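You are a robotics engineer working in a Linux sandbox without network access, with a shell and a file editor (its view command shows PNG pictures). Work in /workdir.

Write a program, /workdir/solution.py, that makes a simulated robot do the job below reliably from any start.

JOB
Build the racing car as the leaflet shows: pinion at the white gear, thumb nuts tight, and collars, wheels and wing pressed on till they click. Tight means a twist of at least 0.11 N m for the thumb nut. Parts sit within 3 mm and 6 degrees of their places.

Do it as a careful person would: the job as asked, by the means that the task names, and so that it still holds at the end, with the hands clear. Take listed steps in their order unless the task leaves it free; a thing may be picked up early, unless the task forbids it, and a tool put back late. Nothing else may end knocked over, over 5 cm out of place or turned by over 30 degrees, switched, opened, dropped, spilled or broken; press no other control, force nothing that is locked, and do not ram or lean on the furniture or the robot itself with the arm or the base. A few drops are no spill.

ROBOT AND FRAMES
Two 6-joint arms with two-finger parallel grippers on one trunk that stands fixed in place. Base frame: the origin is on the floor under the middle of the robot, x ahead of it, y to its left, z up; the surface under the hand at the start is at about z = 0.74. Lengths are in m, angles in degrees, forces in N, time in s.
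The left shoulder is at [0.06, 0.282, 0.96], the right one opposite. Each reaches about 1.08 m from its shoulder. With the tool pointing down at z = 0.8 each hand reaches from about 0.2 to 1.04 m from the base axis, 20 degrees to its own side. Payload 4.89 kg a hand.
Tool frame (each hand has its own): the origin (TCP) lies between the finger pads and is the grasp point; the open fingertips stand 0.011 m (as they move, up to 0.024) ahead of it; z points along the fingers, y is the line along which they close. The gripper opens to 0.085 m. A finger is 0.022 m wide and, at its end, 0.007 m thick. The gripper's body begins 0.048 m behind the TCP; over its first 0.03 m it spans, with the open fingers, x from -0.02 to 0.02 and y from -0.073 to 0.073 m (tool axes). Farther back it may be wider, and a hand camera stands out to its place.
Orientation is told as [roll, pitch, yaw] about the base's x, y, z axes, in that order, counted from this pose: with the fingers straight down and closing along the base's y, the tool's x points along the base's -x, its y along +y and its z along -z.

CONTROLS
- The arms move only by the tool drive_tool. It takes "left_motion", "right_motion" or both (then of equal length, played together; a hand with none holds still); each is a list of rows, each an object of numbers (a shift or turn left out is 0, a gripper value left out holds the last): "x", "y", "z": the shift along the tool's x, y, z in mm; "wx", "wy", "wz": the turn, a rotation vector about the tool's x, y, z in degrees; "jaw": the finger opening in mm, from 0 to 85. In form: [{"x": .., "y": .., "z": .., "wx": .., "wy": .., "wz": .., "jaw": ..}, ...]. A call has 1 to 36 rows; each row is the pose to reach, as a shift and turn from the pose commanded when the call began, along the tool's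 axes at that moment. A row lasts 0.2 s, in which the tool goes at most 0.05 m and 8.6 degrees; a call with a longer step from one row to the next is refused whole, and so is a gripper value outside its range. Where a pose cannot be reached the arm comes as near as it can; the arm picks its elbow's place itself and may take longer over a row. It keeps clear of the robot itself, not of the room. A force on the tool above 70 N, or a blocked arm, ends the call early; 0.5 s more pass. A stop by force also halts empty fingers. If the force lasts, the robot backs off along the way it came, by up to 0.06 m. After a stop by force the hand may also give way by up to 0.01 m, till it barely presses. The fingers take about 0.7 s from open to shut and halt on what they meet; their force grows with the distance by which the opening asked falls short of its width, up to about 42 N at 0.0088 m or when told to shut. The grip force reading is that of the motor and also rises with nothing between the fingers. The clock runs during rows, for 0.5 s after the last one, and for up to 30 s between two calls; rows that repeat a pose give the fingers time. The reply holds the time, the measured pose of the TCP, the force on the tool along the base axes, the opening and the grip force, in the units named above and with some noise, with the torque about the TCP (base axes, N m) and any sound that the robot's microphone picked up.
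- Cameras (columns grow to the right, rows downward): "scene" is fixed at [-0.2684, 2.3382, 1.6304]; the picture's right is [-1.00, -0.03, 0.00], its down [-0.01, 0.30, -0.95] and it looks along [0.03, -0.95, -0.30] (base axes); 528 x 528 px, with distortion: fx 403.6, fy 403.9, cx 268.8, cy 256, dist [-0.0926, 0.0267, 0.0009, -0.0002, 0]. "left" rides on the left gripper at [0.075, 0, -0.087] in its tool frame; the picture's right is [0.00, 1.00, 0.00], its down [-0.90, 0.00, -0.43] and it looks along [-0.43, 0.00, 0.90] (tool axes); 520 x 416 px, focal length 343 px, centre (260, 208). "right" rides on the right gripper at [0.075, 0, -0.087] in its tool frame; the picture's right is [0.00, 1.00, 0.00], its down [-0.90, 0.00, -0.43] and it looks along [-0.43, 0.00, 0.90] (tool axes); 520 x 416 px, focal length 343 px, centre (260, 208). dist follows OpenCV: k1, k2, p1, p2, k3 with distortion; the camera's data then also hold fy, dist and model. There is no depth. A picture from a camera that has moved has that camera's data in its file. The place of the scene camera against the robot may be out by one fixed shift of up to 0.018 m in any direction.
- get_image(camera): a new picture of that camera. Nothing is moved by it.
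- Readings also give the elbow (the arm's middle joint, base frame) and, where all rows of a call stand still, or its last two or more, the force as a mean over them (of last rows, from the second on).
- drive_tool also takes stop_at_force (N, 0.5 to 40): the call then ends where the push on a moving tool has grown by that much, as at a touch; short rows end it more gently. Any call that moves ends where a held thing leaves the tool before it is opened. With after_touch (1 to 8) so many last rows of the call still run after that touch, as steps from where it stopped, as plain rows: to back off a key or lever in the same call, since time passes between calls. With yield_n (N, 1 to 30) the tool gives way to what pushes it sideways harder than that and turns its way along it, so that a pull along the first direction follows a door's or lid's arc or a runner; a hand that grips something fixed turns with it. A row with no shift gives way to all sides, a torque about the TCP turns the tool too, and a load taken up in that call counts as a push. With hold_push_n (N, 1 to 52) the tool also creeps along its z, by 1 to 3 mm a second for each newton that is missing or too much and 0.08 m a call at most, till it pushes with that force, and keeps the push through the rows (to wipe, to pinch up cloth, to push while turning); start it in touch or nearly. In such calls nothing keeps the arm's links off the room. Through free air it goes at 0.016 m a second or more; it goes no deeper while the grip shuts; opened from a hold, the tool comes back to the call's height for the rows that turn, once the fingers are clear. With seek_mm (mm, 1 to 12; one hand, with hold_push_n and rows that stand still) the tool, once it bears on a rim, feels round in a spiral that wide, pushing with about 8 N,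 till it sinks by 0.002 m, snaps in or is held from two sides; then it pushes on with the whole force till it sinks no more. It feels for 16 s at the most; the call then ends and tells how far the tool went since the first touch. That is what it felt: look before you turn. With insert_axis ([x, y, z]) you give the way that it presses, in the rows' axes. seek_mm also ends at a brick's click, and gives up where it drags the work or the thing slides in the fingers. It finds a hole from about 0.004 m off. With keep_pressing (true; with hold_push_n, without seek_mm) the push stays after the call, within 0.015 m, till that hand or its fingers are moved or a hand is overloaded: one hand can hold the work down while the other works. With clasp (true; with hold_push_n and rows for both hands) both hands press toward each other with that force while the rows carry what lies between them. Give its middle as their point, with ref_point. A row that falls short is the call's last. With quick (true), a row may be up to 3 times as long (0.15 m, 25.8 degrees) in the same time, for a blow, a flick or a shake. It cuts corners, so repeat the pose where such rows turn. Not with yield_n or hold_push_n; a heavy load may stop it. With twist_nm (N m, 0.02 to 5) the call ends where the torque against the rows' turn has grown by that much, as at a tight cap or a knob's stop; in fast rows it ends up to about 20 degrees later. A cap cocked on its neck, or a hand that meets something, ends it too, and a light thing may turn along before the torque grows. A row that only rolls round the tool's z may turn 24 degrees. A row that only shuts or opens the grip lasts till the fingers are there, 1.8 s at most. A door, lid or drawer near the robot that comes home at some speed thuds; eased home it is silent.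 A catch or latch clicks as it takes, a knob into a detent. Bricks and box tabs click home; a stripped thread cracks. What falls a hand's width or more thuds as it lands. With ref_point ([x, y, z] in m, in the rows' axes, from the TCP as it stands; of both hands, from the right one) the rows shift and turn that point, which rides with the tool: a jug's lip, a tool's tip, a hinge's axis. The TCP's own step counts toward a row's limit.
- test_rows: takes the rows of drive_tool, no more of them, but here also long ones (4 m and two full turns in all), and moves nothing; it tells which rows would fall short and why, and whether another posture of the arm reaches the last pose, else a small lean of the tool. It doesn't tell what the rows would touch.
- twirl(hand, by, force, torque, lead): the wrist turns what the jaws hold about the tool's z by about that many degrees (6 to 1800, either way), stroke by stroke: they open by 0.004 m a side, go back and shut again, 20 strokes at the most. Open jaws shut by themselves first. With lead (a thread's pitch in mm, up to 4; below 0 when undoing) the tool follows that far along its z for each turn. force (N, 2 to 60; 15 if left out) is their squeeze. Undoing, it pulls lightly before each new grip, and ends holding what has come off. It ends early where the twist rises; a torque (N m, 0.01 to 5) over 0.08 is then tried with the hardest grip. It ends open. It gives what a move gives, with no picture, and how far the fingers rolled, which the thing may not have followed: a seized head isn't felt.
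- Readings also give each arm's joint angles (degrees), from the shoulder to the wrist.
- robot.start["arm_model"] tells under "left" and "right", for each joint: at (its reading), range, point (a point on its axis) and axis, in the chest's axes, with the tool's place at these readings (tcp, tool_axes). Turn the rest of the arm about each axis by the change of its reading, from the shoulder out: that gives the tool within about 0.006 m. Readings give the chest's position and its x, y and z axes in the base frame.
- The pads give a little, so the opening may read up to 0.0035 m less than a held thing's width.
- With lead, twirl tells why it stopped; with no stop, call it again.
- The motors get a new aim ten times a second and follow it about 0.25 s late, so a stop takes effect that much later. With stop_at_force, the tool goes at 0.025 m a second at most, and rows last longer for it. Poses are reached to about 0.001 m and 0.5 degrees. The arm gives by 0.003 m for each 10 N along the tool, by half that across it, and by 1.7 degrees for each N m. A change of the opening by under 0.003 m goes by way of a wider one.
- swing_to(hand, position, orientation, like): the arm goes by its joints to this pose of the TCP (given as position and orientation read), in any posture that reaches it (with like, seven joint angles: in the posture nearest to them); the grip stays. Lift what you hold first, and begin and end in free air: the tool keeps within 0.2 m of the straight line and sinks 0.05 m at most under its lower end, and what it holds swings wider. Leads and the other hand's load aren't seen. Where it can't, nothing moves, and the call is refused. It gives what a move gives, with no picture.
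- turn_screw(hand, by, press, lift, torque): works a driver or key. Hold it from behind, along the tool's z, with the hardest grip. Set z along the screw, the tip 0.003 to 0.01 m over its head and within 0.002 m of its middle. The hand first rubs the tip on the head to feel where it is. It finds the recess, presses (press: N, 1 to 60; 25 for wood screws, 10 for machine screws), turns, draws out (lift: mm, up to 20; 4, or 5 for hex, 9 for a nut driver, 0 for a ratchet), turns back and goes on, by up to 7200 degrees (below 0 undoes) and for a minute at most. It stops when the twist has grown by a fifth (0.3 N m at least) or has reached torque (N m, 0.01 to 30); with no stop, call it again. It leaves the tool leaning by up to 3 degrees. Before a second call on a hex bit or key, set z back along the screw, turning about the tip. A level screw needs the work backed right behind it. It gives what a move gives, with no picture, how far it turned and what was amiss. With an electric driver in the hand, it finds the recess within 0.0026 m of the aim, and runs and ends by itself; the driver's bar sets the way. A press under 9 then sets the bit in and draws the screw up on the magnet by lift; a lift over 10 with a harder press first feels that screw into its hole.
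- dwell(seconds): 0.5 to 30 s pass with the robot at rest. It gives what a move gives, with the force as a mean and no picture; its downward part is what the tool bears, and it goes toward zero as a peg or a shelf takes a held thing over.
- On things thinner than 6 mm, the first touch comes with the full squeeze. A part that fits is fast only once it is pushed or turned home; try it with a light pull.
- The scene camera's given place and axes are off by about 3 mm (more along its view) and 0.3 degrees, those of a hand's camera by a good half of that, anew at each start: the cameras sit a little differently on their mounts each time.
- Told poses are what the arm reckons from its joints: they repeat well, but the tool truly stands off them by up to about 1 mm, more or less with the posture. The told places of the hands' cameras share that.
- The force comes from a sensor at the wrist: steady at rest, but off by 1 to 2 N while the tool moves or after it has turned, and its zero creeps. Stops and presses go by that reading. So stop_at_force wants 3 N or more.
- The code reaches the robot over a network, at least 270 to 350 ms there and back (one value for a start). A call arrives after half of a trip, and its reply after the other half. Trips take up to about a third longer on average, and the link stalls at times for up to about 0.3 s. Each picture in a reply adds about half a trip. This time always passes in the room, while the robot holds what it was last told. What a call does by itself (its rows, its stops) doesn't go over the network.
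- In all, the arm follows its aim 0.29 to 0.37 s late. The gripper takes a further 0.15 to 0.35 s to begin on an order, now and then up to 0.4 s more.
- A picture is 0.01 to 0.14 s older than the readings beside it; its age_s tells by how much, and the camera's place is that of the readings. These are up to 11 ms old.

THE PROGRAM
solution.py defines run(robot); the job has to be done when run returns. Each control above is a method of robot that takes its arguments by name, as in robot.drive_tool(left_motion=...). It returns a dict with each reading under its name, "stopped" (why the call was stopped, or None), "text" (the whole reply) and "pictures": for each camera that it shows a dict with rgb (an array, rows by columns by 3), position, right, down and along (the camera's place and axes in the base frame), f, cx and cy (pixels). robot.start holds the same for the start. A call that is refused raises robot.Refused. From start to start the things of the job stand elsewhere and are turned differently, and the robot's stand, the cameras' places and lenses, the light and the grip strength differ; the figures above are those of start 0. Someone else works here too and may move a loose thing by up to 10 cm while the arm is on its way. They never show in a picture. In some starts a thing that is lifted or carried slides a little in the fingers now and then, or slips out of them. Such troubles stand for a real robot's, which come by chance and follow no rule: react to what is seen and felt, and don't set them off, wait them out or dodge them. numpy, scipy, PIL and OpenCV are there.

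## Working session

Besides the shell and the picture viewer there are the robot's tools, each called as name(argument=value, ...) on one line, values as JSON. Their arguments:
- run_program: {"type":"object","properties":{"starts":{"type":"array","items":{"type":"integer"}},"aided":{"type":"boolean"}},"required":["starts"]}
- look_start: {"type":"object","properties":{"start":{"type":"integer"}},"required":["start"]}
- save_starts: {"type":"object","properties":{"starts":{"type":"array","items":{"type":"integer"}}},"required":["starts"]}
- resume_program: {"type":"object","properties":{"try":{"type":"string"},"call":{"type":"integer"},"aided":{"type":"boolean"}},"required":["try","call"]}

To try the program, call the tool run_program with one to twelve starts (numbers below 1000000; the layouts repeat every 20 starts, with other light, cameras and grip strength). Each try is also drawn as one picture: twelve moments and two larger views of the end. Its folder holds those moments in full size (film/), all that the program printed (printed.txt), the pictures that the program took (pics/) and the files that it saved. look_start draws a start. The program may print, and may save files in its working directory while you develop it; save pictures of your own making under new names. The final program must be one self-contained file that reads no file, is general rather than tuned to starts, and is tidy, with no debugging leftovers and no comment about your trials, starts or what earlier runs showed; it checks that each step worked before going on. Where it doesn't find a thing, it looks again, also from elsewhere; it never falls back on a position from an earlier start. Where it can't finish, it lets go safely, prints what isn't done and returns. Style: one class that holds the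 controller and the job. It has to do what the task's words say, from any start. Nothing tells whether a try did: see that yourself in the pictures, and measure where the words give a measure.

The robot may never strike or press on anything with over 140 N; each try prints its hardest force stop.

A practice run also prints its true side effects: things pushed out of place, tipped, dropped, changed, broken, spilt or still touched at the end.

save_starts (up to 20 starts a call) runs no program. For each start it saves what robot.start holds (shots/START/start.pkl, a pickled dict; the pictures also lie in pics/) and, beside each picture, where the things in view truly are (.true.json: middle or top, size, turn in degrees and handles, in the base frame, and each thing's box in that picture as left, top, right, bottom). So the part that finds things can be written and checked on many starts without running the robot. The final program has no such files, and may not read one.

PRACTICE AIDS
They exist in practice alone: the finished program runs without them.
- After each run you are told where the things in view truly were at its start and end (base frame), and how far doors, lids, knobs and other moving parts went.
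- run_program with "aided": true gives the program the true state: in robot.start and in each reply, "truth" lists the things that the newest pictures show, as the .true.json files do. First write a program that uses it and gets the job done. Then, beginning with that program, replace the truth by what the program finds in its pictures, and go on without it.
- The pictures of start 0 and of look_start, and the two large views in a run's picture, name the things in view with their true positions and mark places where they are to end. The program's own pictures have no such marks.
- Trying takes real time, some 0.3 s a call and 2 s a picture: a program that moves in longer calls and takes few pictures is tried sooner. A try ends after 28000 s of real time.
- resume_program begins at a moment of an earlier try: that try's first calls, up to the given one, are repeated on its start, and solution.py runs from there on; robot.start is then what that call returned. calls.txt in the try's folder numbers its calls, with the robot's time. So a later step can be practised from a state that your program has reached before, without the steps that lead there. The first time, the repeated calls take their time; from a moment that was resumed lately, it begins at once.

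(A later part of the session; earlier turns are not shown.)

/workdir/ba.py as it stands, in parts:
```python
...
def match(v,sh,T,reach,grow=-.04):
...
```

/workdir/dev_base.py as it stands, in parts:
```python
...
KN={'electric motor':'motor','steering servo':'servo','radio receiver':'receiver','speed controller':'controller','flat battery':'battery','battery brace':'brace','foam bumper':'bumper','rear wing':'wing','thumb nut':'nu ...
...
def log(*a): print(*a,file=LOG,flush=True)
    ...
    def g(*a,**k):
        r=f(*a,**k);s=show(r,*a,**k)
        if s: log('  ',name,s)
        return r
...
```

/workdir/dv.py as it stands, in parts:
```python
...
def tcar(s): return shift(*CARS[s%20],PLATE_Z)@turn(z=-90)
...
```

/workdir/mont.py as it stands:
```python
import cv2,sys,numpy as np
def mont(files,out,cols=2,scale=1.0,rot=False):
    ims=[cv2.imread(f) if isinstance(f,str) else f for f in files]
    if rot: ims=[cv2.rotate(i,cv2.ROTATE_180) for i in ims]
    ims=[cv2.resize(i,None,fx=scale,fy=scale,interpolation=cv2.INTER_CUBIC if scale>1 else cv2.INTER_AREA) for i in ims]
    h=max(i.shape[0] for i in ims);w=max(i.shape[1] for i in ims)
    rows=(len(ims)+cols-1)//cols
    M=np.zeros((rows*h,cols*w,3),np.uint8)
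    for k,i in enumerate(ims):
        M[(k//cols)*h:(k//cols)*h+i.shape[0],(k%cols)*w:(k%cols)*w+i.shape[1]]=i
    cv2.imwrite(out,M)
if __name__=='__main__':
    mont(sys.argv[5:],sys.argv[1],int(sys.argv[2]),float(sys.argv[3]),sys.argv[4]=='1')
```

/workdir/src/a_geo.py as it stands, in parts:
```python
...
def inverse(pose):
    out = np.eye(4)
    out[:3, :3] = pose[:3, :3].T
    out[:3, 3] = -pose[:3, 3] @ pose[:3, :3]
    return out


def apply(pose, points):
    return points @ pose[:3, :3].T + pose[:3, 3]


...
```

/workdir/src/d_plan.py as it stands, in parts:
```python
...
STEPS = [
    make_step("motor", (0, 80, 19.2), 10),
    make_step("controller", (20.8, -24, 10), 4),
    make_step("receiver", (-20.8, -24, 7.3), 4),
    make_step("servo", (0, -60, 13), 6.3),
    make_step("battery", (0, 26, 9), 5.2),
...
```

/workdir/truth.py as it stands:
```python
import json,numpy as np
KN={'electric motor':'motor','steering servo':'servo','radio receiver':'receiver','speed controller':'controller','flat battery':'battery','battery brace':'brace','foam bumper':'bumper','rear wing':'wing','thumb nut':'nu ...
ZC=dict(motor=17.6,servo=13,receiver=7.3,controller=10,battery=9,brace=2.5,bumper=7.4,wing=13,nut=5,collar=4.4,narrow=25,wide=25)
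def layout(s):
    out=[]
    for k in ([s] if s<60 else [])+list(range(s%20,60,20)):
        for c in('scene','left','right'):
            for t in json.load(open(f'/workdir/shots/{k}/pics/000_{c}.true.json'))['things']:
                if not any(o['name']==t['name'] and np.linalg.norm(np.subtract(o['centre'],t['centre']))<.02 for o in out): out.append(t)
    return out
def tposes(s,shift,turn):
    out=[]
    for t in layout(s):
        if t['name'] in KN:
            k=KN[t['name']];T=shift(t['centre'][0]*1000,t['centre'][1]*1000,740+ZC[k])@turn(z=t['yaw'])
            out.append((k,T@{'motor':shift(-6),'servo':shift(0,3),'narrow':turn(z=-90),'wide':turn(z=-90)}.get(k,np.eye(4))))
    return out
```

run_program(starts=[1,6,2,15], aided=true)

```text
start 1: the program ran to its end; ended at 995 s after 302 calls; force stops 0; side effects: none; picture: runs/012_start1/film.png
truly, at the start (base frame, m): electric motor middle [0.684, -0.244, 0.758], turned -66.0 degrees; steering servo middle [0.897, 0.233, 0.755], turned -14.0 degrees; radio receiver middle [0.493, 0.001, 0.747], turned -60.0 degrees; speed controller middle [0.817, -0.391, 0.75], turned -40.0 degrees; flat battery middle [0.484, -0.398, 0.749], turned -122.0 degrees; battery brace middle [0.474, -0.209, 0.746], turned 126.0 degrees; foam bumper middle [0.714, 0.262, 0.748], turned -22.0 degrees; rear wing middle [0.823, 0.12, 0.753], turned -90.0 degrees; thumb nut middle [0.71, -0.376, 0.745], turned -104.0 degrees; post collar middle [0.698, 0.169, 0.744], turned 14.0 degrees; narrow foam wheel middle [0.586, 0.017, 0.765], turned 166.0 degrees; wide foam wheel middle [0.754, 0.152, 0.765], turned -160.0 degrees; thumb nut middle [0.778, -0.498, 0.745], turned -118.0 degrees; post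 collar middle [0.627, -0.385, 0.744], turned 62.0 degrees; narrow foam wheel middle [0.704, -0.323, 0.765], turned 4.0 degrees; wide foam wheel middle [0.772, -0.262, 0.765], turned -24.0 degrees
truly, at the end (base frame, m): electric motor middle [0.756, -0.095, 0.787], turned -89.0 degrees; speed controller middle [0.652, -0.111, 0.778], turned 90.0 degrees; flat battery middle [0.702, -0.091, 0.777], turned 90.0 degrees; battery brace middle [0.702, -0.09, 0.792], turned 90.0 degrees; rear wing middle [0.804, -0.09, 0.823], turned -90.0 degrees; thumb nut middle [0.702, -0.145, 0.797], turned 168.0 degrees; narrow foam wheel middle [0.585, -0.16, 0.783], turned 0.0 degrees; wide foam wheel middle [0.78, -0.025, 0.783], turned -180.0 degrees; thumb nut middle [0.701, -0.035, 0.797], turned -161.0 degrees; wide foam wheel middle [0.78, -0.155, 0.783], turned 0.0 degrees; bump stop middle [0.65, -0.548, 0.746], turned -90.0 degrees; threaded collar middle [0.65, -0.61, 0.744], turned -90.0 degrees; shock body middle [0.674, -0.675, 0.762], turned -90.0 degrees
servo ok jam
nut ok jam
The car is built.

start 6: the program ran to its end; ended at 1362 s after 396 calls; force stops 0; side effects: none; picture: runs/012_start6/film.png
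truly, at the start (base frame, m): electric motor middle [0.782, 0.386, 0.758], turned -19.0 degrees; steering servo middle [0.698, 0.489, 0.755], turned -134.0 degrees; radio receiver middle [0.907, 0.443, 0.747], turned -137.0 degrees; speed controller middle [0.634, 0.072, 0.75], turned 32.0 degrees; flat battery middle [0.518, -0.052, 0.749], turned 159.0 degrees; battery brace middle [0.824, -0.185, 0.746], turned -152.0 degrees; foam bumper middle [0.791, 0.479, 0.748], turned 72.0 degrees; rear wing middle [0.873, 0.32, 0.753], turned -90.0 degrees; thumb nut middle [0.922, -0.278, 0.745], turned -28.0 degrees; post collar middle [0.666, 0.298, 0.744], turned -81.0 degrees; narrow foam wheel middle [0.784, 0.232, 0.765], turned 174.0 degrees; wide foam wheel middle [0.812, 0.319, 0.765], turned 177.0 degrees; thumb nut middle [0.957, -0.216, 0.745], turned 21.0 degrees; post collar middle [0.704, -0.114, 0.744], turned -46.0 degrees; narrow foam wheel middle [0.637, 0.004, 0.765], turned 9.0 degrees; wide foam wheel middle [0.848, -0.064, 0.765], turned 12.0 degrees
truly, at the end (base frame, m): electric motor middle [0.806, 0.105, 0.787], turned -90.0 degrees; radio receiver middle [0.701, 0.13, 0.775], turned -90.0 degrees; speed controller middle [0.701, 0.089, 0.778], turned -90.0 degrees; flat battery middle [0.751, 0.109, 0.777], turned 90.0 degrees; battery brace middle [0.751, 0.109, 0.792], turned -90.0 degrees; rear wing middle [0.854, 0.109, 0.823], turned -90.0 degrees; thumb nut middle [0.751, 0.164, 0.797], turned -76.0 degrees; wide foam wheel middle [0.83, 0.174, 0.783], turned -180.0 degrees; thumb nut middle [0.751, 0.054, 0.797], turned 17.0 degrees; wide foam wheel middle [0.83, 0.045, 0.783], turned 0.0 degrees; shock body middle [0.724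, -0.475, 0.762], turned -90.0 degrees; threaded collar middle [0.7, -0.41, 0.744], turned -90.0 degrees; shock rest middle [0.71, -0.475, 0.752], turned -90.0 degrees
motor ok jam jam jam
controller ok relay relay DROP pick-failed search search relay
battery ok jam jam jam
nut ok relay
bumper ok jam
narrow ok not-seated
narrow ok jam
The car is built.

start 2: the program ran to its end; ended at 1048 s after 312 calls; force stops 0; side effects: none; picture: runs/012_start2/film.png
truly, at the start (base frame, m): electric motor middle [0.673, 0.129, 0.758], turned -134.0 degrees; steering servo middle [0.41, 0.092, 0.755], turned 130.0 degrees; radio receiver middle [0.61, 0.293, 0.747], turned 87.0 degrees; speed controller middle [0.525, -0.304, 0.75], turned 58.0 degrees; flat battery middle [0.74, -0.093, 0.749], turned 69.0 degrees; battery brace middle [0.735, -0.34, 0.746], turned -177.0 degrees; foam bumper middle [0.716, 0.368, 0.748], turned 9.0 degrees; rear wing middle [0.773, 0.22, 0.753], turned -90.0 degrees; thumb nut middle [0.646, -0.139, 0.745], turned 110.0 degrees; narrow foam wheel middle [0.498, 0.118, 0.765], turned 152.0 degrees; wide foam wheel middle [0.71, 0.215, 0.765], turned -180.0 degrees; thumb nut middle [0.753, -0.285, 0.745], turned 49.0 degrees; narrow foam wheel middle [0.528, -0.179, 0.765], turned -31.0 degrees; wide foam wheel middle [0.712, -0.202, 0.765], turned 5.0 degrees; chock middle [0.64, 0.215, 0.744], turned -90.0 degrees; chock middle [0.71, 0.215, 0.744], turned -90.0 degrees
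truly, at the end (base frame, m): electric motor middle [0.706, 0.005, 0.787], turned -90.0 degrees; steering servo middle [0.562, 0.01, 0.783], turned -90.0 degrees; radio receiver middle [0.601, 0.031, 0.775], turned -90.0 degrees; speed controller middle [0.601, -0.01, 0.778], turned 90.0 degrees; flat battery middle [0.651, 0.01, 0.777], turned -90.0 degrees; battery brace middle [0.652, 0.01, 0.792], turned -90.0 degrees; foam bumper middle [0.503, 0.011, 0.775], turned -91.0 degrees; rear wing middle [0.755, 0.01, 0.823], turned -90.0 degrees; thumb nut middle [0.651, -0.045, 0.797], turned 58.0 degrees; narrow foam wheel middle [0.535, 0.079, 0.783], turned 180.0 degrees; wide foam wheel middle [0.73, 0.074, 0.783], turned 180.0 degrees; thumb nut middle [0.652, 0.065, 0.797], turned 4.0 degrees; narrow foam wheel middle [0.534, -0.059, 0.783], turned 0.0 degrees; wide foam wheel middle [0.73, -0.055, 0.783], turned 0.0 degrees; bump stop middle [0.6, -0.448, 0.746], turned -90.0 degrees; threaded collar middle [0.6, -0.51, 0.744], turned -90.0 degrees
narrow ok jam jam jam jam jam jam jam jam
The car is built.

start 15: the program ran to its end; ended at 1214 s after 366 calls; force stops 0; side effects: none; picture: runs/012_start15/film.png
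truly, at the start (base frame, m): electric motor middle [0.423, 0.168, 0.758], turned 176.0 degrees; steering servo middle [0.967, 0.409, 0.755], turned 75.0 degrees; radio receiver middle [0.57, 0.256, 0.747], turned 79.0 degrees; speed controller middle [0.524, 0.056, 0.75], turned 97.0 degrees; flat battery middle [0.463, -0.033, 0.749], turned 13.0 degrees; battery brace middle [0.892, -0.244, 0.746], turned -2.0 degrees; foam bumper middle [0.613, 0.123, 0.748], turned -120.0 degrees; rear wing middle [0.811, 0.3, 0.753], turned -98.0 degrees; thumb nut middle [0.744, -0.22, 0.745], turned 98.0 degrees; post collar middle [0.494, 0.222, 0.744], turned 68.0 degrees; narrow foam wheel middle [0.626, 0.261, 0.765], turned 176.0 degrees; wide foam wheel middle [0.799, 0.199, 0.765], turned -164.0 degrees; thumb nut middle [0.86, -0.11, 0.745], turned -106.0 degrees; post collar middle [0.679, -0.096, 0.744], turned -110.0 degrees; narrow foam wheel middle [0.641, -0.167, 0.765], turned 32.0 degrees; wide foam wheel middle [0.781, -0.127, 0.765], turned 28.0 degrees
truly, at the end (base frame, m): electric motor middle [0.806, 0.055, 0.787], turned -90.0 degrees; steering servo middle [0.663, 0.059, 0.783], turned -90.0 degrees; radio receiver middle [0.701, 0.08, 0.775], turned -90.0 degrees; speed controller middle [0.701, 0.04, 0.778], turned 90.0 degrees; flat battery middle [0.751, 0.06, 0.777], turned -90.0 degrees; battery brace middle [0.752, 0.06, 0.792], turned 90.0 degrees; foam bumper middle [0.604, 0.06, 0.775], turned 90.0 degrees; rear wing middle [0.854, 0.06, 0.823], turned -90.0 degrees; thumb nut middle [0.751, 0.115, 0.797], turned 46.0 degrees; narrow foam wheel middle [0.634, 0.129, 0.783], turned -180.0 degrees; wide foam wheel middle [0.83,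 0.125, 0.783], turned -180.0 degrees; thumb nut middle [0.751, 0.005, 0.797], turned 159.0 degrees; narrow foam wheel middle [0.634, -0.01, 0.783], turned 0.0 degrees; wide foam wheel middle [0.83, -0.005, 0.783], turned 0.0 degrees; shock body middle [0.724, -0.525, 0.762], turned -90.0 degrees; threaded collar middle [0.7, -0.46, 0.744], turned -90.0 degrees
controller ok pick-failed gone search jam jam jam jam
receiver ok jam jam jam jam jam
nut ok DROP search
bumper ok relay
wing ok jam
The car is built.
```

View /workdir/runs/012_start2/film.png

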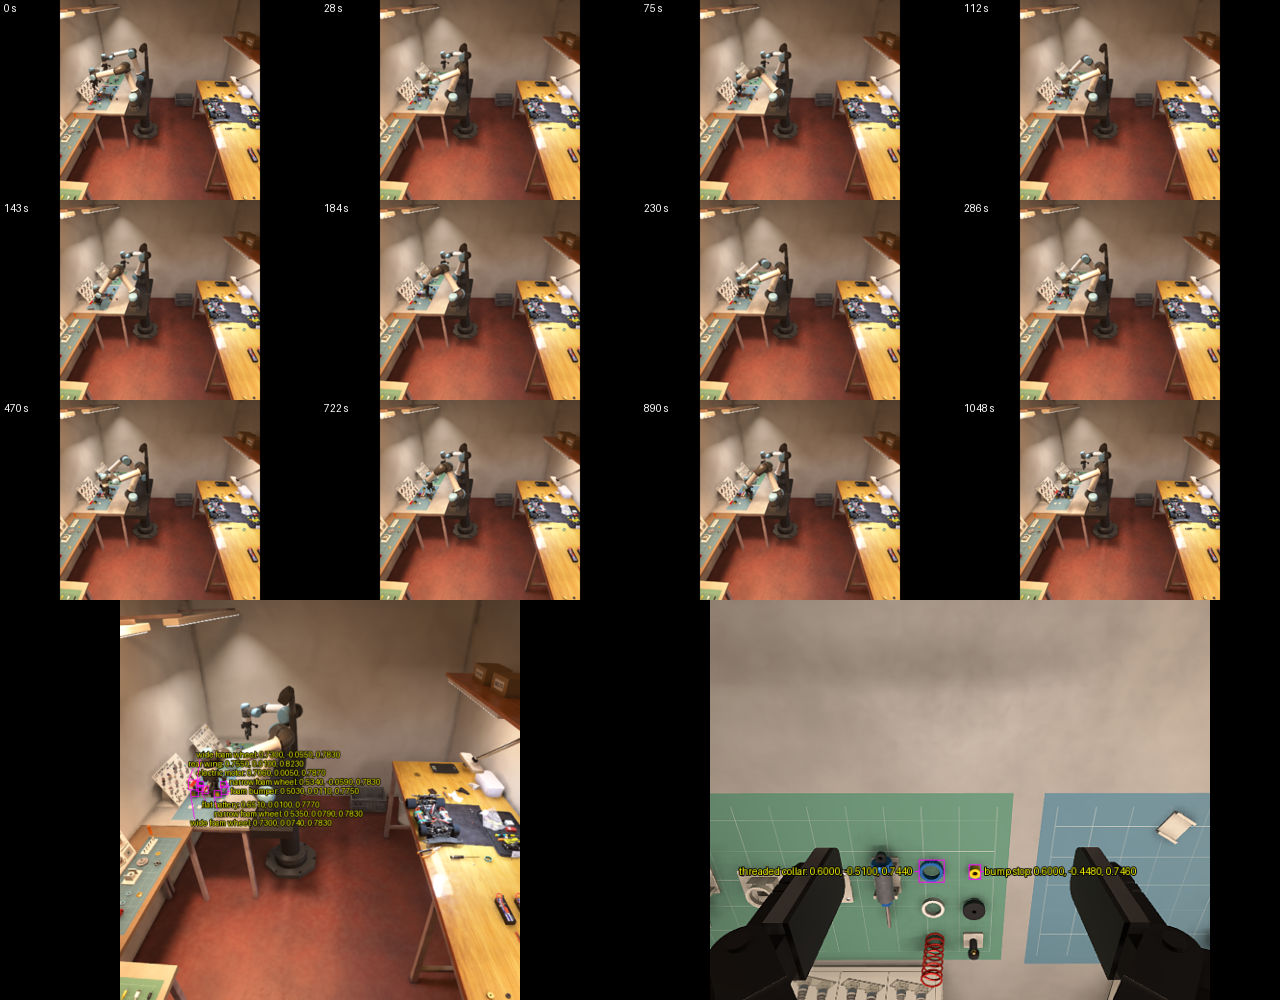

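```bash
cd /workdir; cp -r src src_012; cat > st.sh <<'E'
#!/bin/sh
# st.sh run step-name occurrence [all]
awk -v n="$2" -v k="$3" '/^==/{f=0} $0=="== "n{c++; if(c==k)f=1} f' /workdir/runs/$1/log.txt | sed "s/, 'stopped in row.*//" | if [ -z "$4" ]; then grep -v '^     #'; else cat; fi | cut -c1-200
E
chmod +x st.sh; ./st.sh 012_start2 narrow 1;./st.sh 012_start2 narrow 2; ./st.sh 012_start15 receiver 1; ./st.sh 012_start15 controller 1
```

```text
== narrow
   axle_hole_contrast 1.32
   axle_hole_contrast 1.45
   axle_hole_contrast 0.44
   refine True [   0.    -0.2   -0.    -0.    -0.  -178. ] 0.82 true-est [-0.2  1.2  0.1] yaw -31.0/-121.0 tilt 90
   grip right cost 5.4 w 44 slant 0 relay False cam [ 1. -0. -0.] [ 0.   0.  14.2]
   find_in_hand [-0.1 -0.  -0.1] [-0.   0.2  0.1] 0.60
   push at [ 0.6 -0.1 -0.1] true-est [0.4 1.1 0.2] yaw 0.0/-90.3 tilt 90
   pushed False off [11.4 -0.5  0.3]
  !! jam
   find_in_hand [ 0. -0. -0.] [-0. -0.  0.] 0.61
   push at [-0.4 -0.2  0. ] true-est [ 0.1  0.4 -0.2] yaw 0.0/-89.9 tilt 90
   pushed False off [12.8  0.2  0.1]
  !! jam
   push at [-0.4 -0.2  1. ] true-est [-0.2 -0.6 -0.2] yaw 0.0/-89.9 tilt 90
   pushed False off [11.9 -0.5 -0.2]
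  !! jam
   push at [-0.4 -0.2 -1. ] true-est [ 0.1 -0.3 -1.4] yaw 0.0/-90.3 tilt 90
   pushed False off [13.5  0.5  0.2]
  !! jam
   push at [-0.4 -1.1  0. ] true-est [ 0.5 -0.7  0.5] yaw 0.0/-90.4 tilt 90
   pushed False off [12.   0.2  0.6]
  !! jam
   push at [-0.4  0.7  0. ] true-est [ 2.2 -0.2 -0.3] yaw 0.0/-90.0 tilt 90
   pushed False off [13.5  0.2  0.3]
  !! jam
   push at [-0.4 -0.3  2. ] true-est [-0.5 -0.9 -0.6] yaw 0.0/-90.5 tilt 90
   pushed False off [12.5 -0.2 -0.1]
  !! jam
   push at [-0.4 -0.2 -2. ] true-est [-0.1 -0.9 -2.2] yaw 0.0/-90.5 tilt 90
   pushed False off [14.2  0.3 -0.1]
  !! jam
   push at [-0.4 -1.2  1.2] true-est [ 0.8 -1.   1.7] yaw 0.0/-90.4 tilt 90
   pushed True off [-0.5  0.3 -0.2]
   sits True [-0.4 -0.4  0.4  0.1 -0.8 -0.3] 0.69 true-est [-1.2  1.9  0.6] yaw -1.0/-90.1 tilt 90
== narrow
   axle_hole_contrast 4.26
   axle_hole_contrast 9.99
   refine True [-0.8  0.9 -0.   0.   0.  -0.6] 0.67 true-est [ 0.6 -0.4  0.1] yaw 152.0/61.8 tilt 90
   grip left cost 4.1 w 44 slant 0 relay False cam [-1.  0. -0.] [ 0.   0.  14.2]
   find_in_hand [0.4 0.  0.2] [0.  0.  0.1] 0.58
   push at [-0.4 -0.3 -0.1] true-est [ 0.2  0.7 -0.4] yaw 180.0/89.8 tilt 90
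   pushed True off [ 2.  -0.2  0.3]
   sits True [-0.5  0.2 -0.1 -0.2  0.4  0.2] 0.67 true-est [-0.5 -1.1  0.6] yaw -180.0/89.9 tilt 90
== receiver
   refine True [-0.3 -0.4 -0.  -0.   0.  -0.1] 0.50 true-est [-0.6  0.3 -0.3] yaw 79.0/78.9 tilt 0
   grip left cost 6.9 w 20.0 slant 0 relay False cam [-1.  0. -0.] [-0.   0.  24.4]
   find_in_hand [ 0.4 -0.1 -0. ] [ 0.   0.3 -0.1] 0.56
   push at [ 0.7 -0.3 -0.1] true-est [-0.3  0.2 -0.3] yaw -90.0/-89.6 tilt 1
   pushed False off [0.3 0.1 4.5]
  !! jam
   find_in_hand [ 0.1 -0.  -0. ] [ 0.   0.2 -0. ] 0.52
   push at [ 0.7 -0.3 -0.1] true-est [0.3 0.4 0.2] yaw -90.0/-90.0 tilt 1
   pushed False off [ 0.3 -0.6  4. ]
  !! jam
   push at [ 1.7 -0.3 -0.1] true-est [-0.2 -0.  -0.7] yaw -90.0/-90.0 tilt 1
   pushed False off [-0.7  0.2  4.6]
  !! jam
   push at [-0.3 -0.3 -0.1] true-est [ 0.1  1.6 -0.1] yaw -90.0/-90.0 tilt 1
   pushed False off [0.1 0.3 4.5]
  !! jam
   push at [ 0.7  0.6 -0.1] true-est [-0.4 -1.1 -0.1] yaw -90.0/-89.5 tilt 1
   pushed False off [ 0.  -0.6  4.4]
  !! jam
   push at [ 0.7 -1.2 -0.1] true-est [-0.7 -0.4  0.3] yaw -90.0/-89.7 tilt 1
   pushed True off [-0.2 -0.1  0.5]
   sits True [ 0.4 -0.5 -0.   0.5 -0.4  0.3] 0.37 true-est [-1.2 -0.8  0.1] yaw -90.0/-90.0 tilt 0
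== controller
   refine True [-0.2 -0.  -0.  -0.   0.  -0. ] 0.48 true-est [-0.2 -0.1 -0. ] yaw 97.0/96.8 tilt 0
   grip left cost 4.9 w 32.0 slant 0 relay False cam [-0. -1. -0.] [ 0.   0.  20.1]
  !! pick-failed
   refine False [0. 0. 0. 0. 0. 0.] 0.00 true-est [-5.2 50.9 -0. ] yaw 98.0/96.8 tilt 0
  !! gone
  !! search
   found [ -47.1 -206.5  -17.6   -0.     0.  -171.6] true-est [-0.7  0.1  0. ] yaw 98.0/98.4 tilt 0
   refine True [ 0.3  1.2 -0.   0.   0.  -0.5] 0.47 true-est [ 0.5 -0.   0. ] yaw 98.0/97.9 tilt 0
   grip left cost 4.7 w 32.0 slant 0 relay False cam [-0. -1. -0.] [ 0.   0.  20.1]
   find_in_hand [-0.1 -0.  -0.1] [-0.   0.2  0.1] 0.40
   push at [ 0.1 -0.  -0. ] true-est [-0.1  0.5  0.3] yaw 90.0/-90.1 tilt 1
   pushed False off [0.  0.3 3.5]
  !! jam
   find_in_hand [ 0.1  0.1 -0.1] [-0.   0.1  0.1] 0.45
   push at [ 0.4 -0.2 -0.1] true-est [0.3 0.5 0.3] yaw 90.0/-90.1 tilt 0
   pushed False off [-0.1  0.3  3.8]
  !! jam
   push at [ 0.4  0.8 -0.1] true-est [0.4 0.6 0.1] yaw 90.0/-90.0 tilt 0
   pushed False off [ 0.5 -0.1  4.5]
  !! jam
   push at [ 0.4 -1.2 -0.1] true-est [-1.2  0.6  0.6] yaw 90.0/-90.0 tilt 0
   pushed False off [-0.   0.3  3.4]
  !! jam
   push at [-0.5 -0.2 -0. ] true-est [ 1.6  0.6 -0. ] yaw 90.0/-90.0 tilt 0
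   pushed True off [ 0.1 -0.1  0.3]
   sits True [-0.9  0.1  0.  -0.4 -0.6  0.1] 0.50 true-est [-0.2  0.8  0.4] yaw 90.0/-90.0 tilt 0
```

```bash
cd /workdir && cat > jam.py <<'E'
import re,glob,sys,numpy as np,collections
np.set_printoptions(suppress=True,precision=1,linewidth=200)
def arr(s): return np.array(s.split(),float)
S=collections.defaultdict(list);P=collections.defaultdict(list)
for pat in sys.argv[1:]:
  for f in sorted(glob.glob(f'runs/{pat}_*/log.txt')):
    i=-1
    for l in open(f):
        if l.startswith('=='): i+=1;k=(i,l.split()[1]);n=0
        if l.startswith('   pushed'):
            n+=1
            if 'True' in l: P[k].append(n);n=0
        m=re.match(r'   sits (\w+) \[(.*?)\] ([\d.]+)',l)
        if m: S[k].append(np.r_[arr(m[2]),float(m[3])])
for k in sorted(S):
    a=np.array(S[k]);print(k[1],'tries',''.join('%x'%min(n,15) for n in P[k]),'off',a[:,:6].mean(0),'sd',a[:,:6].std(0),'score %.2f-%.2f'%(a[:,6].min(),a[:,6].max()))
E
python jam.py 010 012; ./st.sh 012_start6 motor 1;  ./st.sh 012_start6 battery 1; ./st.sh 012_start6 narrow 1
```

```text
motor tries 11111114 off [ 0.2  0.4  0.5  0.1  0.4 -0.1] sd [0.2 0.3 0.2 0.1 0.3 0.2] score 0.41-0.60
controller tries 1111511 off [-0.6 -0.  -0.2  0.2 -0.2 -0. ] sd [0.3 0.3 0.2 0.4 0.7 0.2] score 0.42-0.50
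receiver tries 1411611 off [ 0.   0.1 -0.2  0.3  0.1  0.2] sd [0.3 0.3 0.2 0.4 1.  0.2] score 0.37-0.52
servo tries 1112111 off [ 0.2  0.   0.1  0.7  0.2 -0.2] sd [0.2 0.3 0.1 1.  0.4 0.5] score 0.28-0.40
battery tries 1111114 off [-0.1  0.2  0.  -0.   0.2  0.1] sd [0.5 0.3 0.3 0.2 0.3 0.3] score 0.77-0.86
brace tries 1111111 off [-0.3  0.1  0.1  0.3 -0.1 -0. ] sd [0.3 0.4 0.1 1.1 0.5 0.2] score 0.65-0.76
nut tries 1212111 off [-0.2  0.6  0.2 -0.1  0.1 -0. ] sd [0.2 0.2 0.  0.2 0.4 0. ] score 0.59-0.69
nut tries 1111 off [-0.3  0.5  0.2 -0.3  0.7 -0. ] sd [0.1 0.3 0.  0.3 0.8 0. ] score 0.45-0.60
bumper tries 1112 off [ 0.6  0.1  0.2  0.2 -0.1 -0.1] sd [0.3 0.3 0.2 0.1 0.1 0.3] score 0.57-0.65
collar tries 1111 off [-0.1  0.2  0.1  0.6  0.7  0.1] sd [0.2 0.2 0.1 0.2 0.6 0.2] score 0.53-0.66
collar tries 1111 off [-0.   0.2  0.2  1.  -0.4 -0.1] sd [0.1 0.1 0.1 0.4 0.5 0.1] score 0.50-0.60
narrow tries 1191 off [-1.5 -0.1  0.1  0.  -0.1 -0.4] sd [0.8 0.2 0.8 0.1 0.7 0.2] score 0.64-0.83
narrow tries 1112 off [-0.7  0.1 -0.1  0.   0.4  0.2] sd [0.5 0.1 0.5 0.2 0.1 0.1] score 0.67-0.87
wide tries 1111 off [-1.3  0.1  0.2 -0.   0.4  0.4] sd [0.7 0.2 0.8 0.2 0.2 0.2] score 0.71-0.78
wide tries 1111 off [-0.2  0.2  0.1  0.1  0.3 -0.1] sd [0.3 0.1 0.3 0.1 0.2 0.1] score 0.65-0.86
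wing tries 1211 off [-0.2  1.1  0.4 -1.6  0.1 -0.1] sd [0.3 0.2 0.2 0.4 0.2 0.1] score 0.52-0.56
== motor
   refine True [ 0.2  1.2  0.  -0.   0.  -0.2] 0.49 true-est [0.5 0.8 0.4] yaw -19.0/-18.9 tilt 0
   grip left cost 5.9 w 35.5 slant 7 relay False cam [-1.  0. -0.] [-0.   0.  19.8]
   find_in_hand [ 1.3  0.1 -1.8] [-0.   1.5  0. ] 0.51
   push at [-0.9  0.5 -0.1] true-est [ 0.2 -0.9 -1.9] yaw -90.0/-89.5 tilt 1
   pushed False off [-0.2 -0.1  9.1]
  !! jam
   find_in_hand [-0.1  0.   0.1] [-0.  -0.1  0.2] 0.50
   push at [-0.4  0.5 -0.1] true-est [ 0.4 -0.8 -1.7] yaw -90.0/-90.1 tilt 1
   pushed False off [0.1 0.6 9.7]
  !! jam
   push at [ 0.6  0.5 -0.1] true-est [ 1.  -0.8 -2.1] yaw -90.0/-89.6 tilt 1
   pushed False off [ 0.6 -0.   9.9]
  !! jam
   push at [-1.4  0.5 -0.1] true-est [ 1.3 -0.8 -1.4] yaw -90.0/-90.1 tilt 1
   pushed True off [0.2 0.5 2. ]
   sits True [0.4 0.6 0.5 0.1 0.5 0.2] 0.47 true-est [ 1.1  0.4 -0.3] yaw -90.0/-90.0 tilt 0
== battery
   refine True [ 0.1  0.1 -0.  -0.  -0.  -0. ] 0.70 true-est [ 0.2  0.  -0. ] yaw 159.0/158.5 tilt 0
   grip left cost 5.1 w 47 slant 0 relay False cam [-1.  0. -0.] [-33.    0.   19.8]
   find_in_hand [0.  0.1 0.1] [-0.   1.1 -0. ] 0.83
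   push at [0.  0.3 0. ] true-est [-0.3 -1.   0.1] yaw 90.0/-90.1 tilt 1
   pushed False off [-0.   0.1  4.4]
  !! jam
   find_in_hand [ 0.2 -0.   0.1] [ 0.   0.3 -0. ] 0.83
   push at [-0.2  0.4 -0. ] true-est [ 0.1 -0.5  0.2] yaw 90.0/-90.1 tilt 1
   pushed False off [ 0.6 -0.2  4.6]
  !! jam
   push at [ 0.8  0.4 -0. ] true-est [-0.3 -1.1 -0.2] yaw 90.0/-89.7 tilt 1
   pushed False off [-0.6  0.2  4.6]
  !! jam
   push at [-1.2  0.4 -0. ] true-est [0.4 1.  0.6] yaw 90.0/-90.3 tilt 1
   pushed True off [0.1 0.4 0.7]
   sits True [-0.9 -0.2 -0.5 -0.1  0.2  0.2] 0.77 true-est [ 1.1  0.6 -0.1] yaw 90.0/-90.0 tilt 0
== narrow
   axle_hole_contrast 11.78
   refine True [ 0.7 -0.6  0.  -0.   0.   0.3] 0.73 true-est [-0.1 -0.1  0.1] yaw 46.0/-44.7 tilt 90
   grip left cost 5.2 w 44 slant 0 relay False cam [-1.  0. -0.] [ 0.   0.  14.2]
   find_in_hand [-0.3  0.   0.2] [-0.   0.4 -0.1] 0.69
   push at [-0.3  0.5 -0.1] true-est [ 0.3 -1.  -0.2] yaw 0.0/-90.1 tilt 90
   pushed True off [-2.4 -0.3 -0.2]
   sits False [-2.7 -0.1 -0.9 -0.1  0.5 -0.7] 0.75 true-est [ 0.1  2.1 -0.1] yaw -1.0/-90.0 tilt 90
  !! not-seated
   sits True [-1.7 -0.  -0.8  0.  -1.  -0.7] 0.64 true-est [ 0.1  2.1 -0.1] yaw -1.0/-90.0 tilt 90
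```

```bash
cd /workdir && ./st.sh 012_start6 controller 1 all | grep -v axle_hole | cut -c1-170 | sed -n '1,75p' | grep -v "photo\|drive . [0-9]*  p=.*w=8[45]"
```

```text
== controller
   refine True [-0.3  0.7  0.   0.   0.   3.4] 0.45 true-est [ 0.1 -1.7  0. ] yaw 32.0/35.6 tilt 0
   refine True [-1.   0.6 -0.   0.   0.  -0.6] 0.75 true-est [ 0.  -0.7  0.1] yaw 9.0/-80.8 tilt 90
   grip left cost 5.2 w 44 slant 0 relay True cam [-1.  0. -0.] [ 0.   0.  14.2]
  !! relay
     #50 t=148.5 drive l 2  p=[104.6 -87.8  74.6] F=[-0.8  0.3 -0.9] w=58.3 
     #51 t=150.1 drive l 3  p=[104.7 -87.9  56.2] F=[-0.4  0.  -0.8] w=58.3 
     #52 t=153.3 drive l 11 [8] p=[104.5 -88.   11.1] F=[ 0.3  0.2 -0.3] w=58.3 
     #53 t=155.9 drive l 2  p=[104.5 -88.1  11.1] F=[ 0.  -0.2 -0.3] w=43.6 
     #54 t=158.1 drive l 6 [14] p=[104.5 -88.   33.2] F=[-0.2  0.1 -0.4] w=43.6 
     #55 t=161.3 drive l 11  p=[134.5  15.3  32.1] F=[-0.8 -0.1 -1. ] w=43.6 
     #56 t=163.3 drive l 5 [8] p=[134.2  15.2  13.6] F=[-0.1 -0.1  0.4] w=43.6 
     #57 t=166.2 drive l 10 [4] p=[134.2  15.3   8.2] F=[ 0.  -0.3  0.3] w=43.6 {'stopped': 'touch row 10'
     #58 t=167.9 drive l 2  p=[134.2  15.3   8.2] F=[ 0.2 -0.4 -0.3] w=49.0 
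     #59 t=170.1 drive l 6 [10] p=[134.3  15.   32.7] F=[-0.3 -0.1 -0.5] w=49.0 
     #60 t=171.7 drive l 3  p=[133.2  15.2  73.7] F=[ 0.1  0.4 -0.9] w=49.0 
   refine True [-0.  -0.7 -0.   0.   0.  -3.4] 0.38 true-est [-0.3 -1.2  0. ] yaw 32.0/32.2 tilt 0
   grip left cost 19.5 w 41.5 slant 38 relay True cam [0.5 0.6 0.6] [ 7.1  0.  24.1]
  !! relay
     #63 t=212.1 drive l 2  p=[ 96.6 -96.1  47.6] F=[ 1.4 -1.5  0.3] w=56.2 
     #64 t=213.7 drive l 3  p=[ 83.2 -98.2  32.1] F=[ 1.6 -1.8  1. ] w=56.2 
     #65 t=216.6 drive l 10 [8] p=[ 56.4 -93.5  -3.8] F=[ 0.   0.4 -0.3] w=56.2 
     #66 t=219.1 drive l 2  p=[ 56.5 -93.6  -3.6] F=[-0.4  0.1  0. ] w=42.5 
  !! DROP
     #67 t=221.0 drive l 15 [14] p=[  67.  -100.4   -1.5] F=[-0.8 -1.4  1.1] w=0.0 {'stopped': 'stopped in row 5 (left hand): the held thing left the tool; the commanded 
     #68 t=223.2 drive l 2  p=[ 66.6 -99.9  -1.5] F=[ 0.2  0.5 -0.3] w=46.4 
     #69 t=225.6 drive l 7 [10] p=[  81.6 -101.9   17.5] F=[-0.1  0.1  0.5] w=46.4 
     #70 t=227.1 drive l 3  p=[ 106.6 -106.3   49.6] F=[-0.1  0.3  0.4] w=46.4 
  !! pick-failed
  !! search
   found [ 28.  -87.3 -18.1   0.   -0.  147. ] true-est [ 0.4  0.6 -0. ] yaw 57.0/57.0 tilt 0
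   refine True [0.2 0.1 0.  0.  0.  0.2] 0.38 true-est [ 0.4  0.5 -0. ] yaw 57.0/57.2 tilt 0
  !! search
   found [ 26.4 -86.5 -18.1   0.   -0.  147.5] true-est [-0.3 -0.9 -0. ] yaw 57.0/57.5 tilt 0
   refine True [ 0.5 -0.2  0.   0.  -0.  -0.7] 0.30 true-est [-0.8 -1.2 -0. ] yaw 57.0/56.8 tilt 0
   grip left cost 23.8 w 28.0 slant 60 relay True cam [ 0.5 -0.   0.9] [ 9. -0. 38.]
  !! relay
     #87 t=341.5 drive l 2  p=[ 105.3 -135.    27.1] F=[ 1.  -1.2  1.1] w=34.6 
     #88 t=343.1 drive l 3  p=[  90.5 -127.8   16. ] F=[ 0.8 -0.9  0.7] w=34.6 
     #89 t=346.3 drive l 11 [8] p=[  57.2 -106.7   -6.7] F=[ 0.2 -0.6  0.1] w=34.6 
     #90 t=348.1 drive l 2  p=[  57.3 -106.7   -6.6] F=[ 0.4 -0.6  0.5] w=28.1 
     #91 t=352.9 drive l 18 [14] p=[105.6 -82.8  24.9] F=[ 0.1  0.1 -0.6] w=28.1 
     #92 t=361.3 drive l 36  p=[-138.1  -38.    84. ] F=[-8.1  4.  -6.8] w=28.1 
     #93 t=363.5 drive l 6  p=[-152.4  -35.    17.8] F=[-8.1  4.1 -6.6] w=28.1 
     #94 t=365.5 drive l 5 [8] p=[-152.8  -34.9   -1.4] F=[-0.5  0.  -0.3] w=28.1 
     #95 t=368.2 drive l 10 [4] p=[-152.9  -35.    -6.6] F=[ 0.5 -0.4  0.8] w=28.1 {'stopped': 'touch row 9 '
     #96 t=370.0 drive l 2  p=[-152.9  -35.    -6.6] F=[ 0.2  0.1 -0.3] w=33.1 
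     #97 t=372.2 drive l 6 [10] p=[-175.1  -35.3    5.2] F=[-0.1 -0.2 -0.4] w=33.5 
     #98 t=373.8 drive l 3  p=[-209.2  -34.7   25.8] F=[-0.3 -0.1  0. ] w=33.5 
```

```bash
cd /workdir && for s in 1 6 2 15; do for k in "narrow 1" "narrow 2" "wide 1" "wide 2" "collar 1" "collar 2" "wing 1"; do ./st.sh 012_start$s $k all | tac | awk '/pushed True/{f=1} f&&/push at/{exit} f&&/#/' | tac | sed 's/.*drive . //; s/ w=[0-9.]*//' | tr '\n' '|' | sed "s/^/$s $k: /; s/  */ /g"; echo; done; done | cut -c1-330; python - <<'E'
import json,glob
f=sorted(glob.glob('/workdir/shots/0/pics/*.true.json'))
for x in f:
    d=json.load(open(x));print(x,type(d), (list(d.keys()) if isinstance(d,dict) else len(d)))
d=json.load(open(f[0]));t=d if isinstance(d,list) else d.get('things',d)
print(str(t)[:600]); print(set(k for e in t for k in e))
E
```

```text
1 narrow 1: 3 [8] p=[ 86.1 -90.6 28.9] F=[ 0.2 -0.4 -0.1] |20 [4] p=[ 70.4 -90.5 29.7] F=[-0.3 0.1 0. ] |3 [12] p=[ 69.1 -91.2 29.5] F=[-0.2 -2. 2.9] |3 [12] p=[ 68.7 -91. 29.5] F=[-3.7 -3.8 3.4] |3 [12] p=[ 68.2 -90.4 30. ] F=[-5.6 -6.9 6.1] {'heard': 'snap'}|
1 narrow 2: 3 [8] p=[-86.5 -91. 27.5] F=[-0.1 0.3 -0.2] |20 [4] p=[-70. -90.6 28.7] F=[-0.4 1.2 0. ] |3 [12] p=[-69. -91.2 27.7] F=[-1.1 1.6 1.3] |3 [12] p=[-68.9 -90.9 27.8] F=[-1.5 1.8 0.7] |3 [12] p=[-68.5 -90.3 28.2] F=[-2.8 3.8 1.2] {'heard': 'snap'}|
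1 wide 1: 3 [8] p=[ 81. 105.7 29.3] F=[ 0.1 -0.1 -0.6] |20 [4] p=[ 64.3 105.8 30. ] F=[-0.2 -0.9 -0.1] |3 [12] p=[ 63.1 105.5 29.8] F=[-0.2 -1.4 0.3] |2 [12] p=[ 61.9 105.4 30.2] F=[-0.5 -0.1 2. ] {'heard': 'snap'}|
1 wide 2: 2 [8] p=[-82.4 105.1 28.2] F=[ 0.5 0.3 -0.2] |20 [4] p=[-66.7 104.6 29.4] F=[0.7 0.5 0. ] |4 [12] p=[-64.6 105.1 29.6] F=[1. 0.5 0.6] {'heard': 'snap'}|
1 collar 1: 3 [8] p=[ 22.3 -122.1 66.2] F=[0. 0.2 0.3] |24 [4] p=[ 22.9 -122.7 43.1] F=[ 0.2 -0.9 2.6] {'heard': 'snap'}|
1 collar 2: 3 [8] p=[ -21.5 -122. 66.7] F=[0.4 0. 1.1] |24 [4] p=[ -22.1 -121.5 42.2] F=[ 0.2 -0.6 0.8] {'heard': 'snap'}|
1 wing 1: 3 [8] p=[ 1. 123.7 89.6] F=[0.5 1.2 0.6] |17 [4] p=[ -0.3 124.3 77.8] F=[ 0.4 -0.4 -0.4] {'stopped': 'touch row 17', 'heard': 'snap'|
6 narrow 1: 3 [8] p=[ 85.3 -90.3 29.3] F=[-0.5 -0.3 -0.4] |20 [4] p=[ 68.8 -91. 28.7] F=[ 1.2 -1.3 0.6] |3 [12] p=[ 67.7 -90.2 28.6] F=[ 0.2 -0.6 -0.3] |3 [12] p=[ 67.1 -90.6 29.2] F=[-0.7 -1.5 -1.2] |3 [12] p=[ 66.2 -90.9 28.9] F=[ 0.4 -0.6 -1.1] {'heard': 'snap'}|
6 narrow 2: 3 [8] p=[-85.4 -91.3 37.7] F=[-0.1 0.7 -0.1] |20 [4] p=[-70.2 -90.4 37. ] F=[-2. 1.5 -0.6] |4 [12] p=[-68.8 -90.8 37.9] F=[-0.4 3.4 -2. ] {'heard': 'snap'}|
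6 wide 1: 3 [8] p=[ 80.3 105.2 28.7] F=[ 0.5 -0.7 -0.5] |20 [4] p=[ 74.5 105.3 29. ] F=[ 0.3 -0.8 -0.7] {'stopped': 'touch row 13'|16 [12] p=[ 73.9 105.4 28.8] F=[ 0. 0.2 -0.6] {'stopped': 'touch row 9 '|16 [12] p=[ 63. 105. 28.5] F=[ 0.8 -2.4 -1.2] |3 [12] p=[ 62. 105.7 28.9] F=[ 0.2 -2.9 -1.6] {'heard': 'snap'}|
6 wide 2: 3 [8] p=[-81.6 105.3 29.5] F=[ 0.8 0.1 -0.1] |20 [4] p=[-65.4 106.1 29.5] F=[-0.3 1.1 -0.5] |3 [12] p=[-64.2 105.1 29.6] F=[ 2. 1. -0.4] {'heard': 'snap'}|
6 collar 1: 3 [8] p=[ 22.3 -121.8 66.3] F=[ 0.7 -0.5 0. ] |24 [4] p=[ 22.7 -121.4 42.8] F=[-0.1 0.1 1.2] |4 [12] p=[ 22.5 -121.8 40.8] F=[3.1 0.8 3. ] {'heard': 'snap'}|
6 collar 2: 2 [8] p=[ -21.9 -122.3 66.2] F=[-0.1 0.2 0.5] |24 [4] p=[ -22.2 -122.3 43.1] F=[0. 0. 0.8] |4 [12] p=[ -22.3 -122. 41.8] F=[2.8 0.5 1.6] {'heard': 'snap'}|
6 wing 1: 3 [8] p=[ -0.1 127.7 90.3] F=[-0.1 -0.2 0. ] |17 [4] p=[ -0.7 128.6 83.1] F=[ 1.5 0.2 -0.9] {'stopped': 'touch row 12'|9 [12] p=[ -0.1 128.6 79.9] F=[ 5.3 -0.3 1.9] |6 [12] p=[ -0.7 129.1 78.1] F=[11.1 -2.6 3. ] {'heard': 'snap'}|
2 narrow 1: 3 [8] p=[ 85.6 -92.2 31.5] F=[-0.2 -0.8 0.2] |20 [4] p=[ 69.7 -92.3 30.1] F=[ 0.4 -0.5 -0.2] |4 [12] p=[ 68.4 -92. 30.6] F=[ 0.3 -4.2 0.1] {'heard': 'snap'}|
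2 narrow 2: 2 [8] p=[-86.8 -91.3 28.2] F=[ 0.6 0.3 -0.4] |20 [4] p=[-70.7 -91. 29.4] F=[-0.6 1.2 0.5] |3 [12] p=[-69.3 -91. 29.7] F=[-0.9 0.6 -0.5] |3 [12] p=[-68.4 -91.9 29.3] F=[0.5 1. 0.3] |3 [12] p=[-68.2 -91.5 29.5] F=[-3.7 2.9 0.7] {'heard': 'snap'}|
2 wide 1: 3 [8] p=[ 81.6 104.9 29.1] F=[ 0.1 -0.4 -0.4] |20 [4] p=[ 65.9 105. 30.4] F=[ 0. -0.8 0. ] |4 [12] p=[ 64.3 105. 30.6] F=[-0.7 -2.7 3. ] {'heard': 'snap'}|
2 wide 2: 3 [8] p=[-81.3 104.6 28.1] F=[-0.1 0. -0.2] |20 [4] p=[-64.3 104.8 29.4] F=[0.4 1.7 0.3] |3 [12] p=[-63.6 104.5 30. ] F=[0.3 0.2 0.1] {'heard': 'snap'}|
2 collar 1: 2 [8] p=[ 22.9 -122.9 66.7] F=[ 0.3 0.4 -0.2] |24 [4] p=[ 23. -122.6 42.5] F=[ 0.7 -0.2 2.4] {'heard': 'snap'}|
2 collar 2: 3 [8] p=[ -21. -122.4 66.1] F=[-0.5 0. 1. ] |24 [4] p=[ -21.9 -122.7 42.1] F=[ 0.3 -0.1 2.1] {'heard': 'snap'}|
2 wing 1: 3 [8] p=[ 0.3 127.5 91. ] F=[-0.5 -0.4 0.1] |17 [4] p=[ 0.5 128.5 79. ] F=[2.4 0.7 0.7] {'heard': 'snap'}|
15 narrow 1: 3 [8] p=[ 85.7 -90.8 27.3] F=[-0.2 0. 0.3] |20 [4] p=[ 80. -91.1 29.2] F=[-0.1 -0.8 -0.3] {'stopped': 'touch row 12'|16 [12] p=[ 68.3 -90.9 29. ] F=[-1.4 -2.8 3.2] |3 [12] p=[ 67.7 -90.9 28.8] F=[-2.9 -4.3 4.6] {'heard': 'snap'}|
15 narrow 2: 3 [8] p=[-86.3 -91.1 29.2] F=[ 0.1 0.2 -0.6] |20 [4] p=[-70.1 -90.6 30.1] F=[-0.3 0.4 0.3] |3 [12] p=[-69. -91.2 29.7] F=[0.3 1.7 2. ] |3 [12] p=[-68.2 -91.2 29.7] F=[-2.1 2.3 3.2] {'heard': 'snap'}|
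15 wide 1: 3 [8] p=[ 81.4 106.2 29.6] F=[ 0. -0.7 -0.5] |20 [4] p=[ 76. 105.8 29.8] F=[0.4 0.8 0.4] {'stopped': 'touch row 12'|16 [12] p=[ 65.2 105.8 29.8] F=[ 2.1 -2.8 4.4] |4 [12] p=[ 63.8 106.2 29.9] F=[-1.1 -4.5 4.2] {'heard': 'snap'}|
15 wide 2: 3 [8] p=[-81.7 104.3 28.8] F=[0. 0.2 0. ] |20 [4] p=[-65.7 104.6 29.4] F=[-0.2 0.8 -0.3] |3 [12] p=[-64.6 104.3 29.3] F=[0.9 1.9 1.4] |3 [12] p=[-63.8 104.9 29.4] F=[1. 3.5 2.2] {'heard': 'snap'}|
15 collar 1: 2 [8] p=[ 22.7 -121.4 66.7] F=[ 0.3 -0.2 -0.2] |24 [4] p=[ 23.2 -121.2 42.1] F=[ 0.4 -0.9 2.9] {'heard': 'snap'}|
15 collar 2: 3 [8] p=[ -22.4 -122.7 65.5] F=[0.4 0.3 0.2] |24 [4] p=[ -22.6 -122.7 42.3] F=[-0.4 0.3 0.1] {'heard': 'snap'}|
15 wing 1: 3 [8] p=[ 0.7 126.9 90.6] F=[ 0.3 0.1 -0.2] |17 [4] p=[ -0.1 128.2 77.8] F=[ 2.8 -0.5 0.2] {'stopped': 'touch row 17', 'heard': 'snap'|
/workdir/shots/0/pics/000_left.true.json <class 'dict'> ['time_s', 'things']
/workdir/shots/0/pics/000_right.true.json <class 'dict'> ['time_s', 'things']
/workdir/shots/0/pics/000_scene.true.json <class 'dict'> ['time_s', 'things']
[{'name': 'electric motor', 'centre': [0.756, 0.263, 0.758], 'size': [0.06, 0.035, 0.035], 'yaw': -116.0, 'tilt': 0, 'foot_top_z': [0.74, 0.775], 'box': [216, 170, 267, 211]}, {'name': 'steering servo', 'centre': [0.684, 0.335, 0.755], 'size': [0.036, 0.022, 0.031], 'yaw': 44.0, 'tilt': 0, 'foot_top_z': [0.74, 0.771], 'box': [286, 113, 316, 149]}, {'name': 'radio receiver', 'centre': [0.795, 0.088, 0.747], 'size': [0.026, 0.02, 0.015], 'yaw': 12.0, 'tilt': 0, 'foot_top_z': [0.74, 0.755], 'box': [100, 201, 125, 224]}, {'name': 'speed controller', 'centre': [0.502, -0.113, 0.75], 'size': [0.032,
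{'foot_top_z', 'size', 'yaw', 'box', 'tilt', 'centre', 'name'}
```

```bash
cd /workdir && cat > fin.py <<'E'
from dv import *
import re
MID={'motor':(5.7,0,0),'servo':(0,-3,2.3),'brace':(0,0,3)}
rows=[]
for pat in sys.argv[1:]:
  for r in sorted(glob.glob(f'runs/{pat}_*')):
    s=int(r.split('start')[1]);car=tcar(s);got={}
    for f in sorted(glob.glob(r+'/v*.pkl'),key=lambda f:int(re.findall(r'v(\d+)',f)[-1])):
        d=pickle.load(open(f,'rb'))
        for k,P,kn,st in d['parts']:
            if st is not None:
                c=[t for t in d['truth'] if KN.get(t['name'])==k]
                for t in c:
                    e=apply(inverse(car),np.array(t['centre'])*1000)-apply(STEPS[st].seat,np.array(MID.get(k,(0,0,0.))))
                    if np.linalg.norm(e)<20: got[st]=np.r_[e,(t['yaw']+45)%90-45,(t['tilt']+45)%90-45]
    print(r,'car est',d['car'][:3,3]-car[:3,3])
    rows.append(got)
for i,st in enumerate(STEPS):
    a=np.array([g[i] for g in rows if i in g])
    if len(a): print(st.kind.name,len(a),'mean',a.mean(0).round(1),'min',a.min(0).round(1),'max',a.max(0).round(1))
E
python fin.py 012
```

```text
runs/012_start1 car est [-0.44 -0.69 -0.29]
runs/012_start15 car est [ 0.21 -0.03 -0.08]
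runs/012_start2 car est [ 0.34  0.38 -0.28]
runs/012_start6 car est [-1.14 -0.65  0.45]
motor 4 mean [-0.7  0.   0.1  0.2  0. ] min [-0.7  0.   0.1  0.   0. ] max [-0.7  0.   0.1  1.   0. ]
controller 4 mean [-0.3 -0.8  0.3  0.   0. ] min [-0.8 -1.   0.3  0.   0. ] max [0.2 0.  0.3 0.  0. ]
receiver 4 mean [ 0.3 -1.  -0.   0.   0. ] min [-0.2 -1.  -0.   0.   0. ] max [ 0.8 -1.  -0.   0.   0. ]
servo 4 mean [ 0.7 -0.2 -0.   0.   0. ] min [-0. -1. -0.  0.  0.] max [ 1.  0. -0.  0.  0.]
battery 4 mean [ 0.5 -0.8  0.3  0.   0. ] min [ 0.  -1.   0.3  0.   0. ] max [1.  0.  0.3 0.  0. ]
brace 4 mean [ 0.2 -0.2  0.8  0.   0. ] min [ 0.  -1.   0.8  0.   0. ] max [1.  0.  0.8 0.  0. ]
nut 4 mean [  0.3  -0.8   1.3 -12.    0. ] min [  0.   -1.    1.3 -32.    0. ] max [ 1.   0.   1.3 17.   0. ]
nut 4 mean [ 0.3 -0.8  1.3 -1.8  0. ] min [  0.   -1.    1.3 -44.    0. ] max [ 1.   0.   1.3 19.   0. ]
bumper 4 mean [-0.  -0.8 -0.1 -0.2  0. ] min [-1.  -1.  -0.1 -1.   0. ] max [ 1.   0.  -0.1  0.   0. ]
collar 4 mean [ 1.  -0.2  0.3 13.8  0. ] min [ -0.   -1.    0.3 -41.    0. ] max [ 2.   0.   0.3 38.   0. ]
collar 4 mean [ 1.  -0.2  0.3 -4.8  0. ] min [ -0.   -1.    0.3 -45.    0. ] max [ 2.   0.   0.3 32.   0. ]
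narrow 4 mean [ 0.2 -0.8  0.3  0.   0. ] min [-0.5 -1.   0.3  0.   0. ] max [0.5 0.  0.3 0.  0. ]
narrow 4 mean [ 0.5 -0.8  0.3  0.   0. ] min [ 0.5 -1.   0.3  0.   0. ] max [0.5 0.  0.3 0.  0. ]
wide 4 mean [ 0.  -1.   0.3  0.   0. ] min [ 0.  -1.   0.3  0.   0. ] max [ 0.  -1.   0.3  0.   0. ]
wide 4 mean [ 0.5 -1.   0.3  0.   0. ] min [ 0.  -1.   0.3  0.   0. ] max [ 1.  -1.   0.3  0.   0. ]
```

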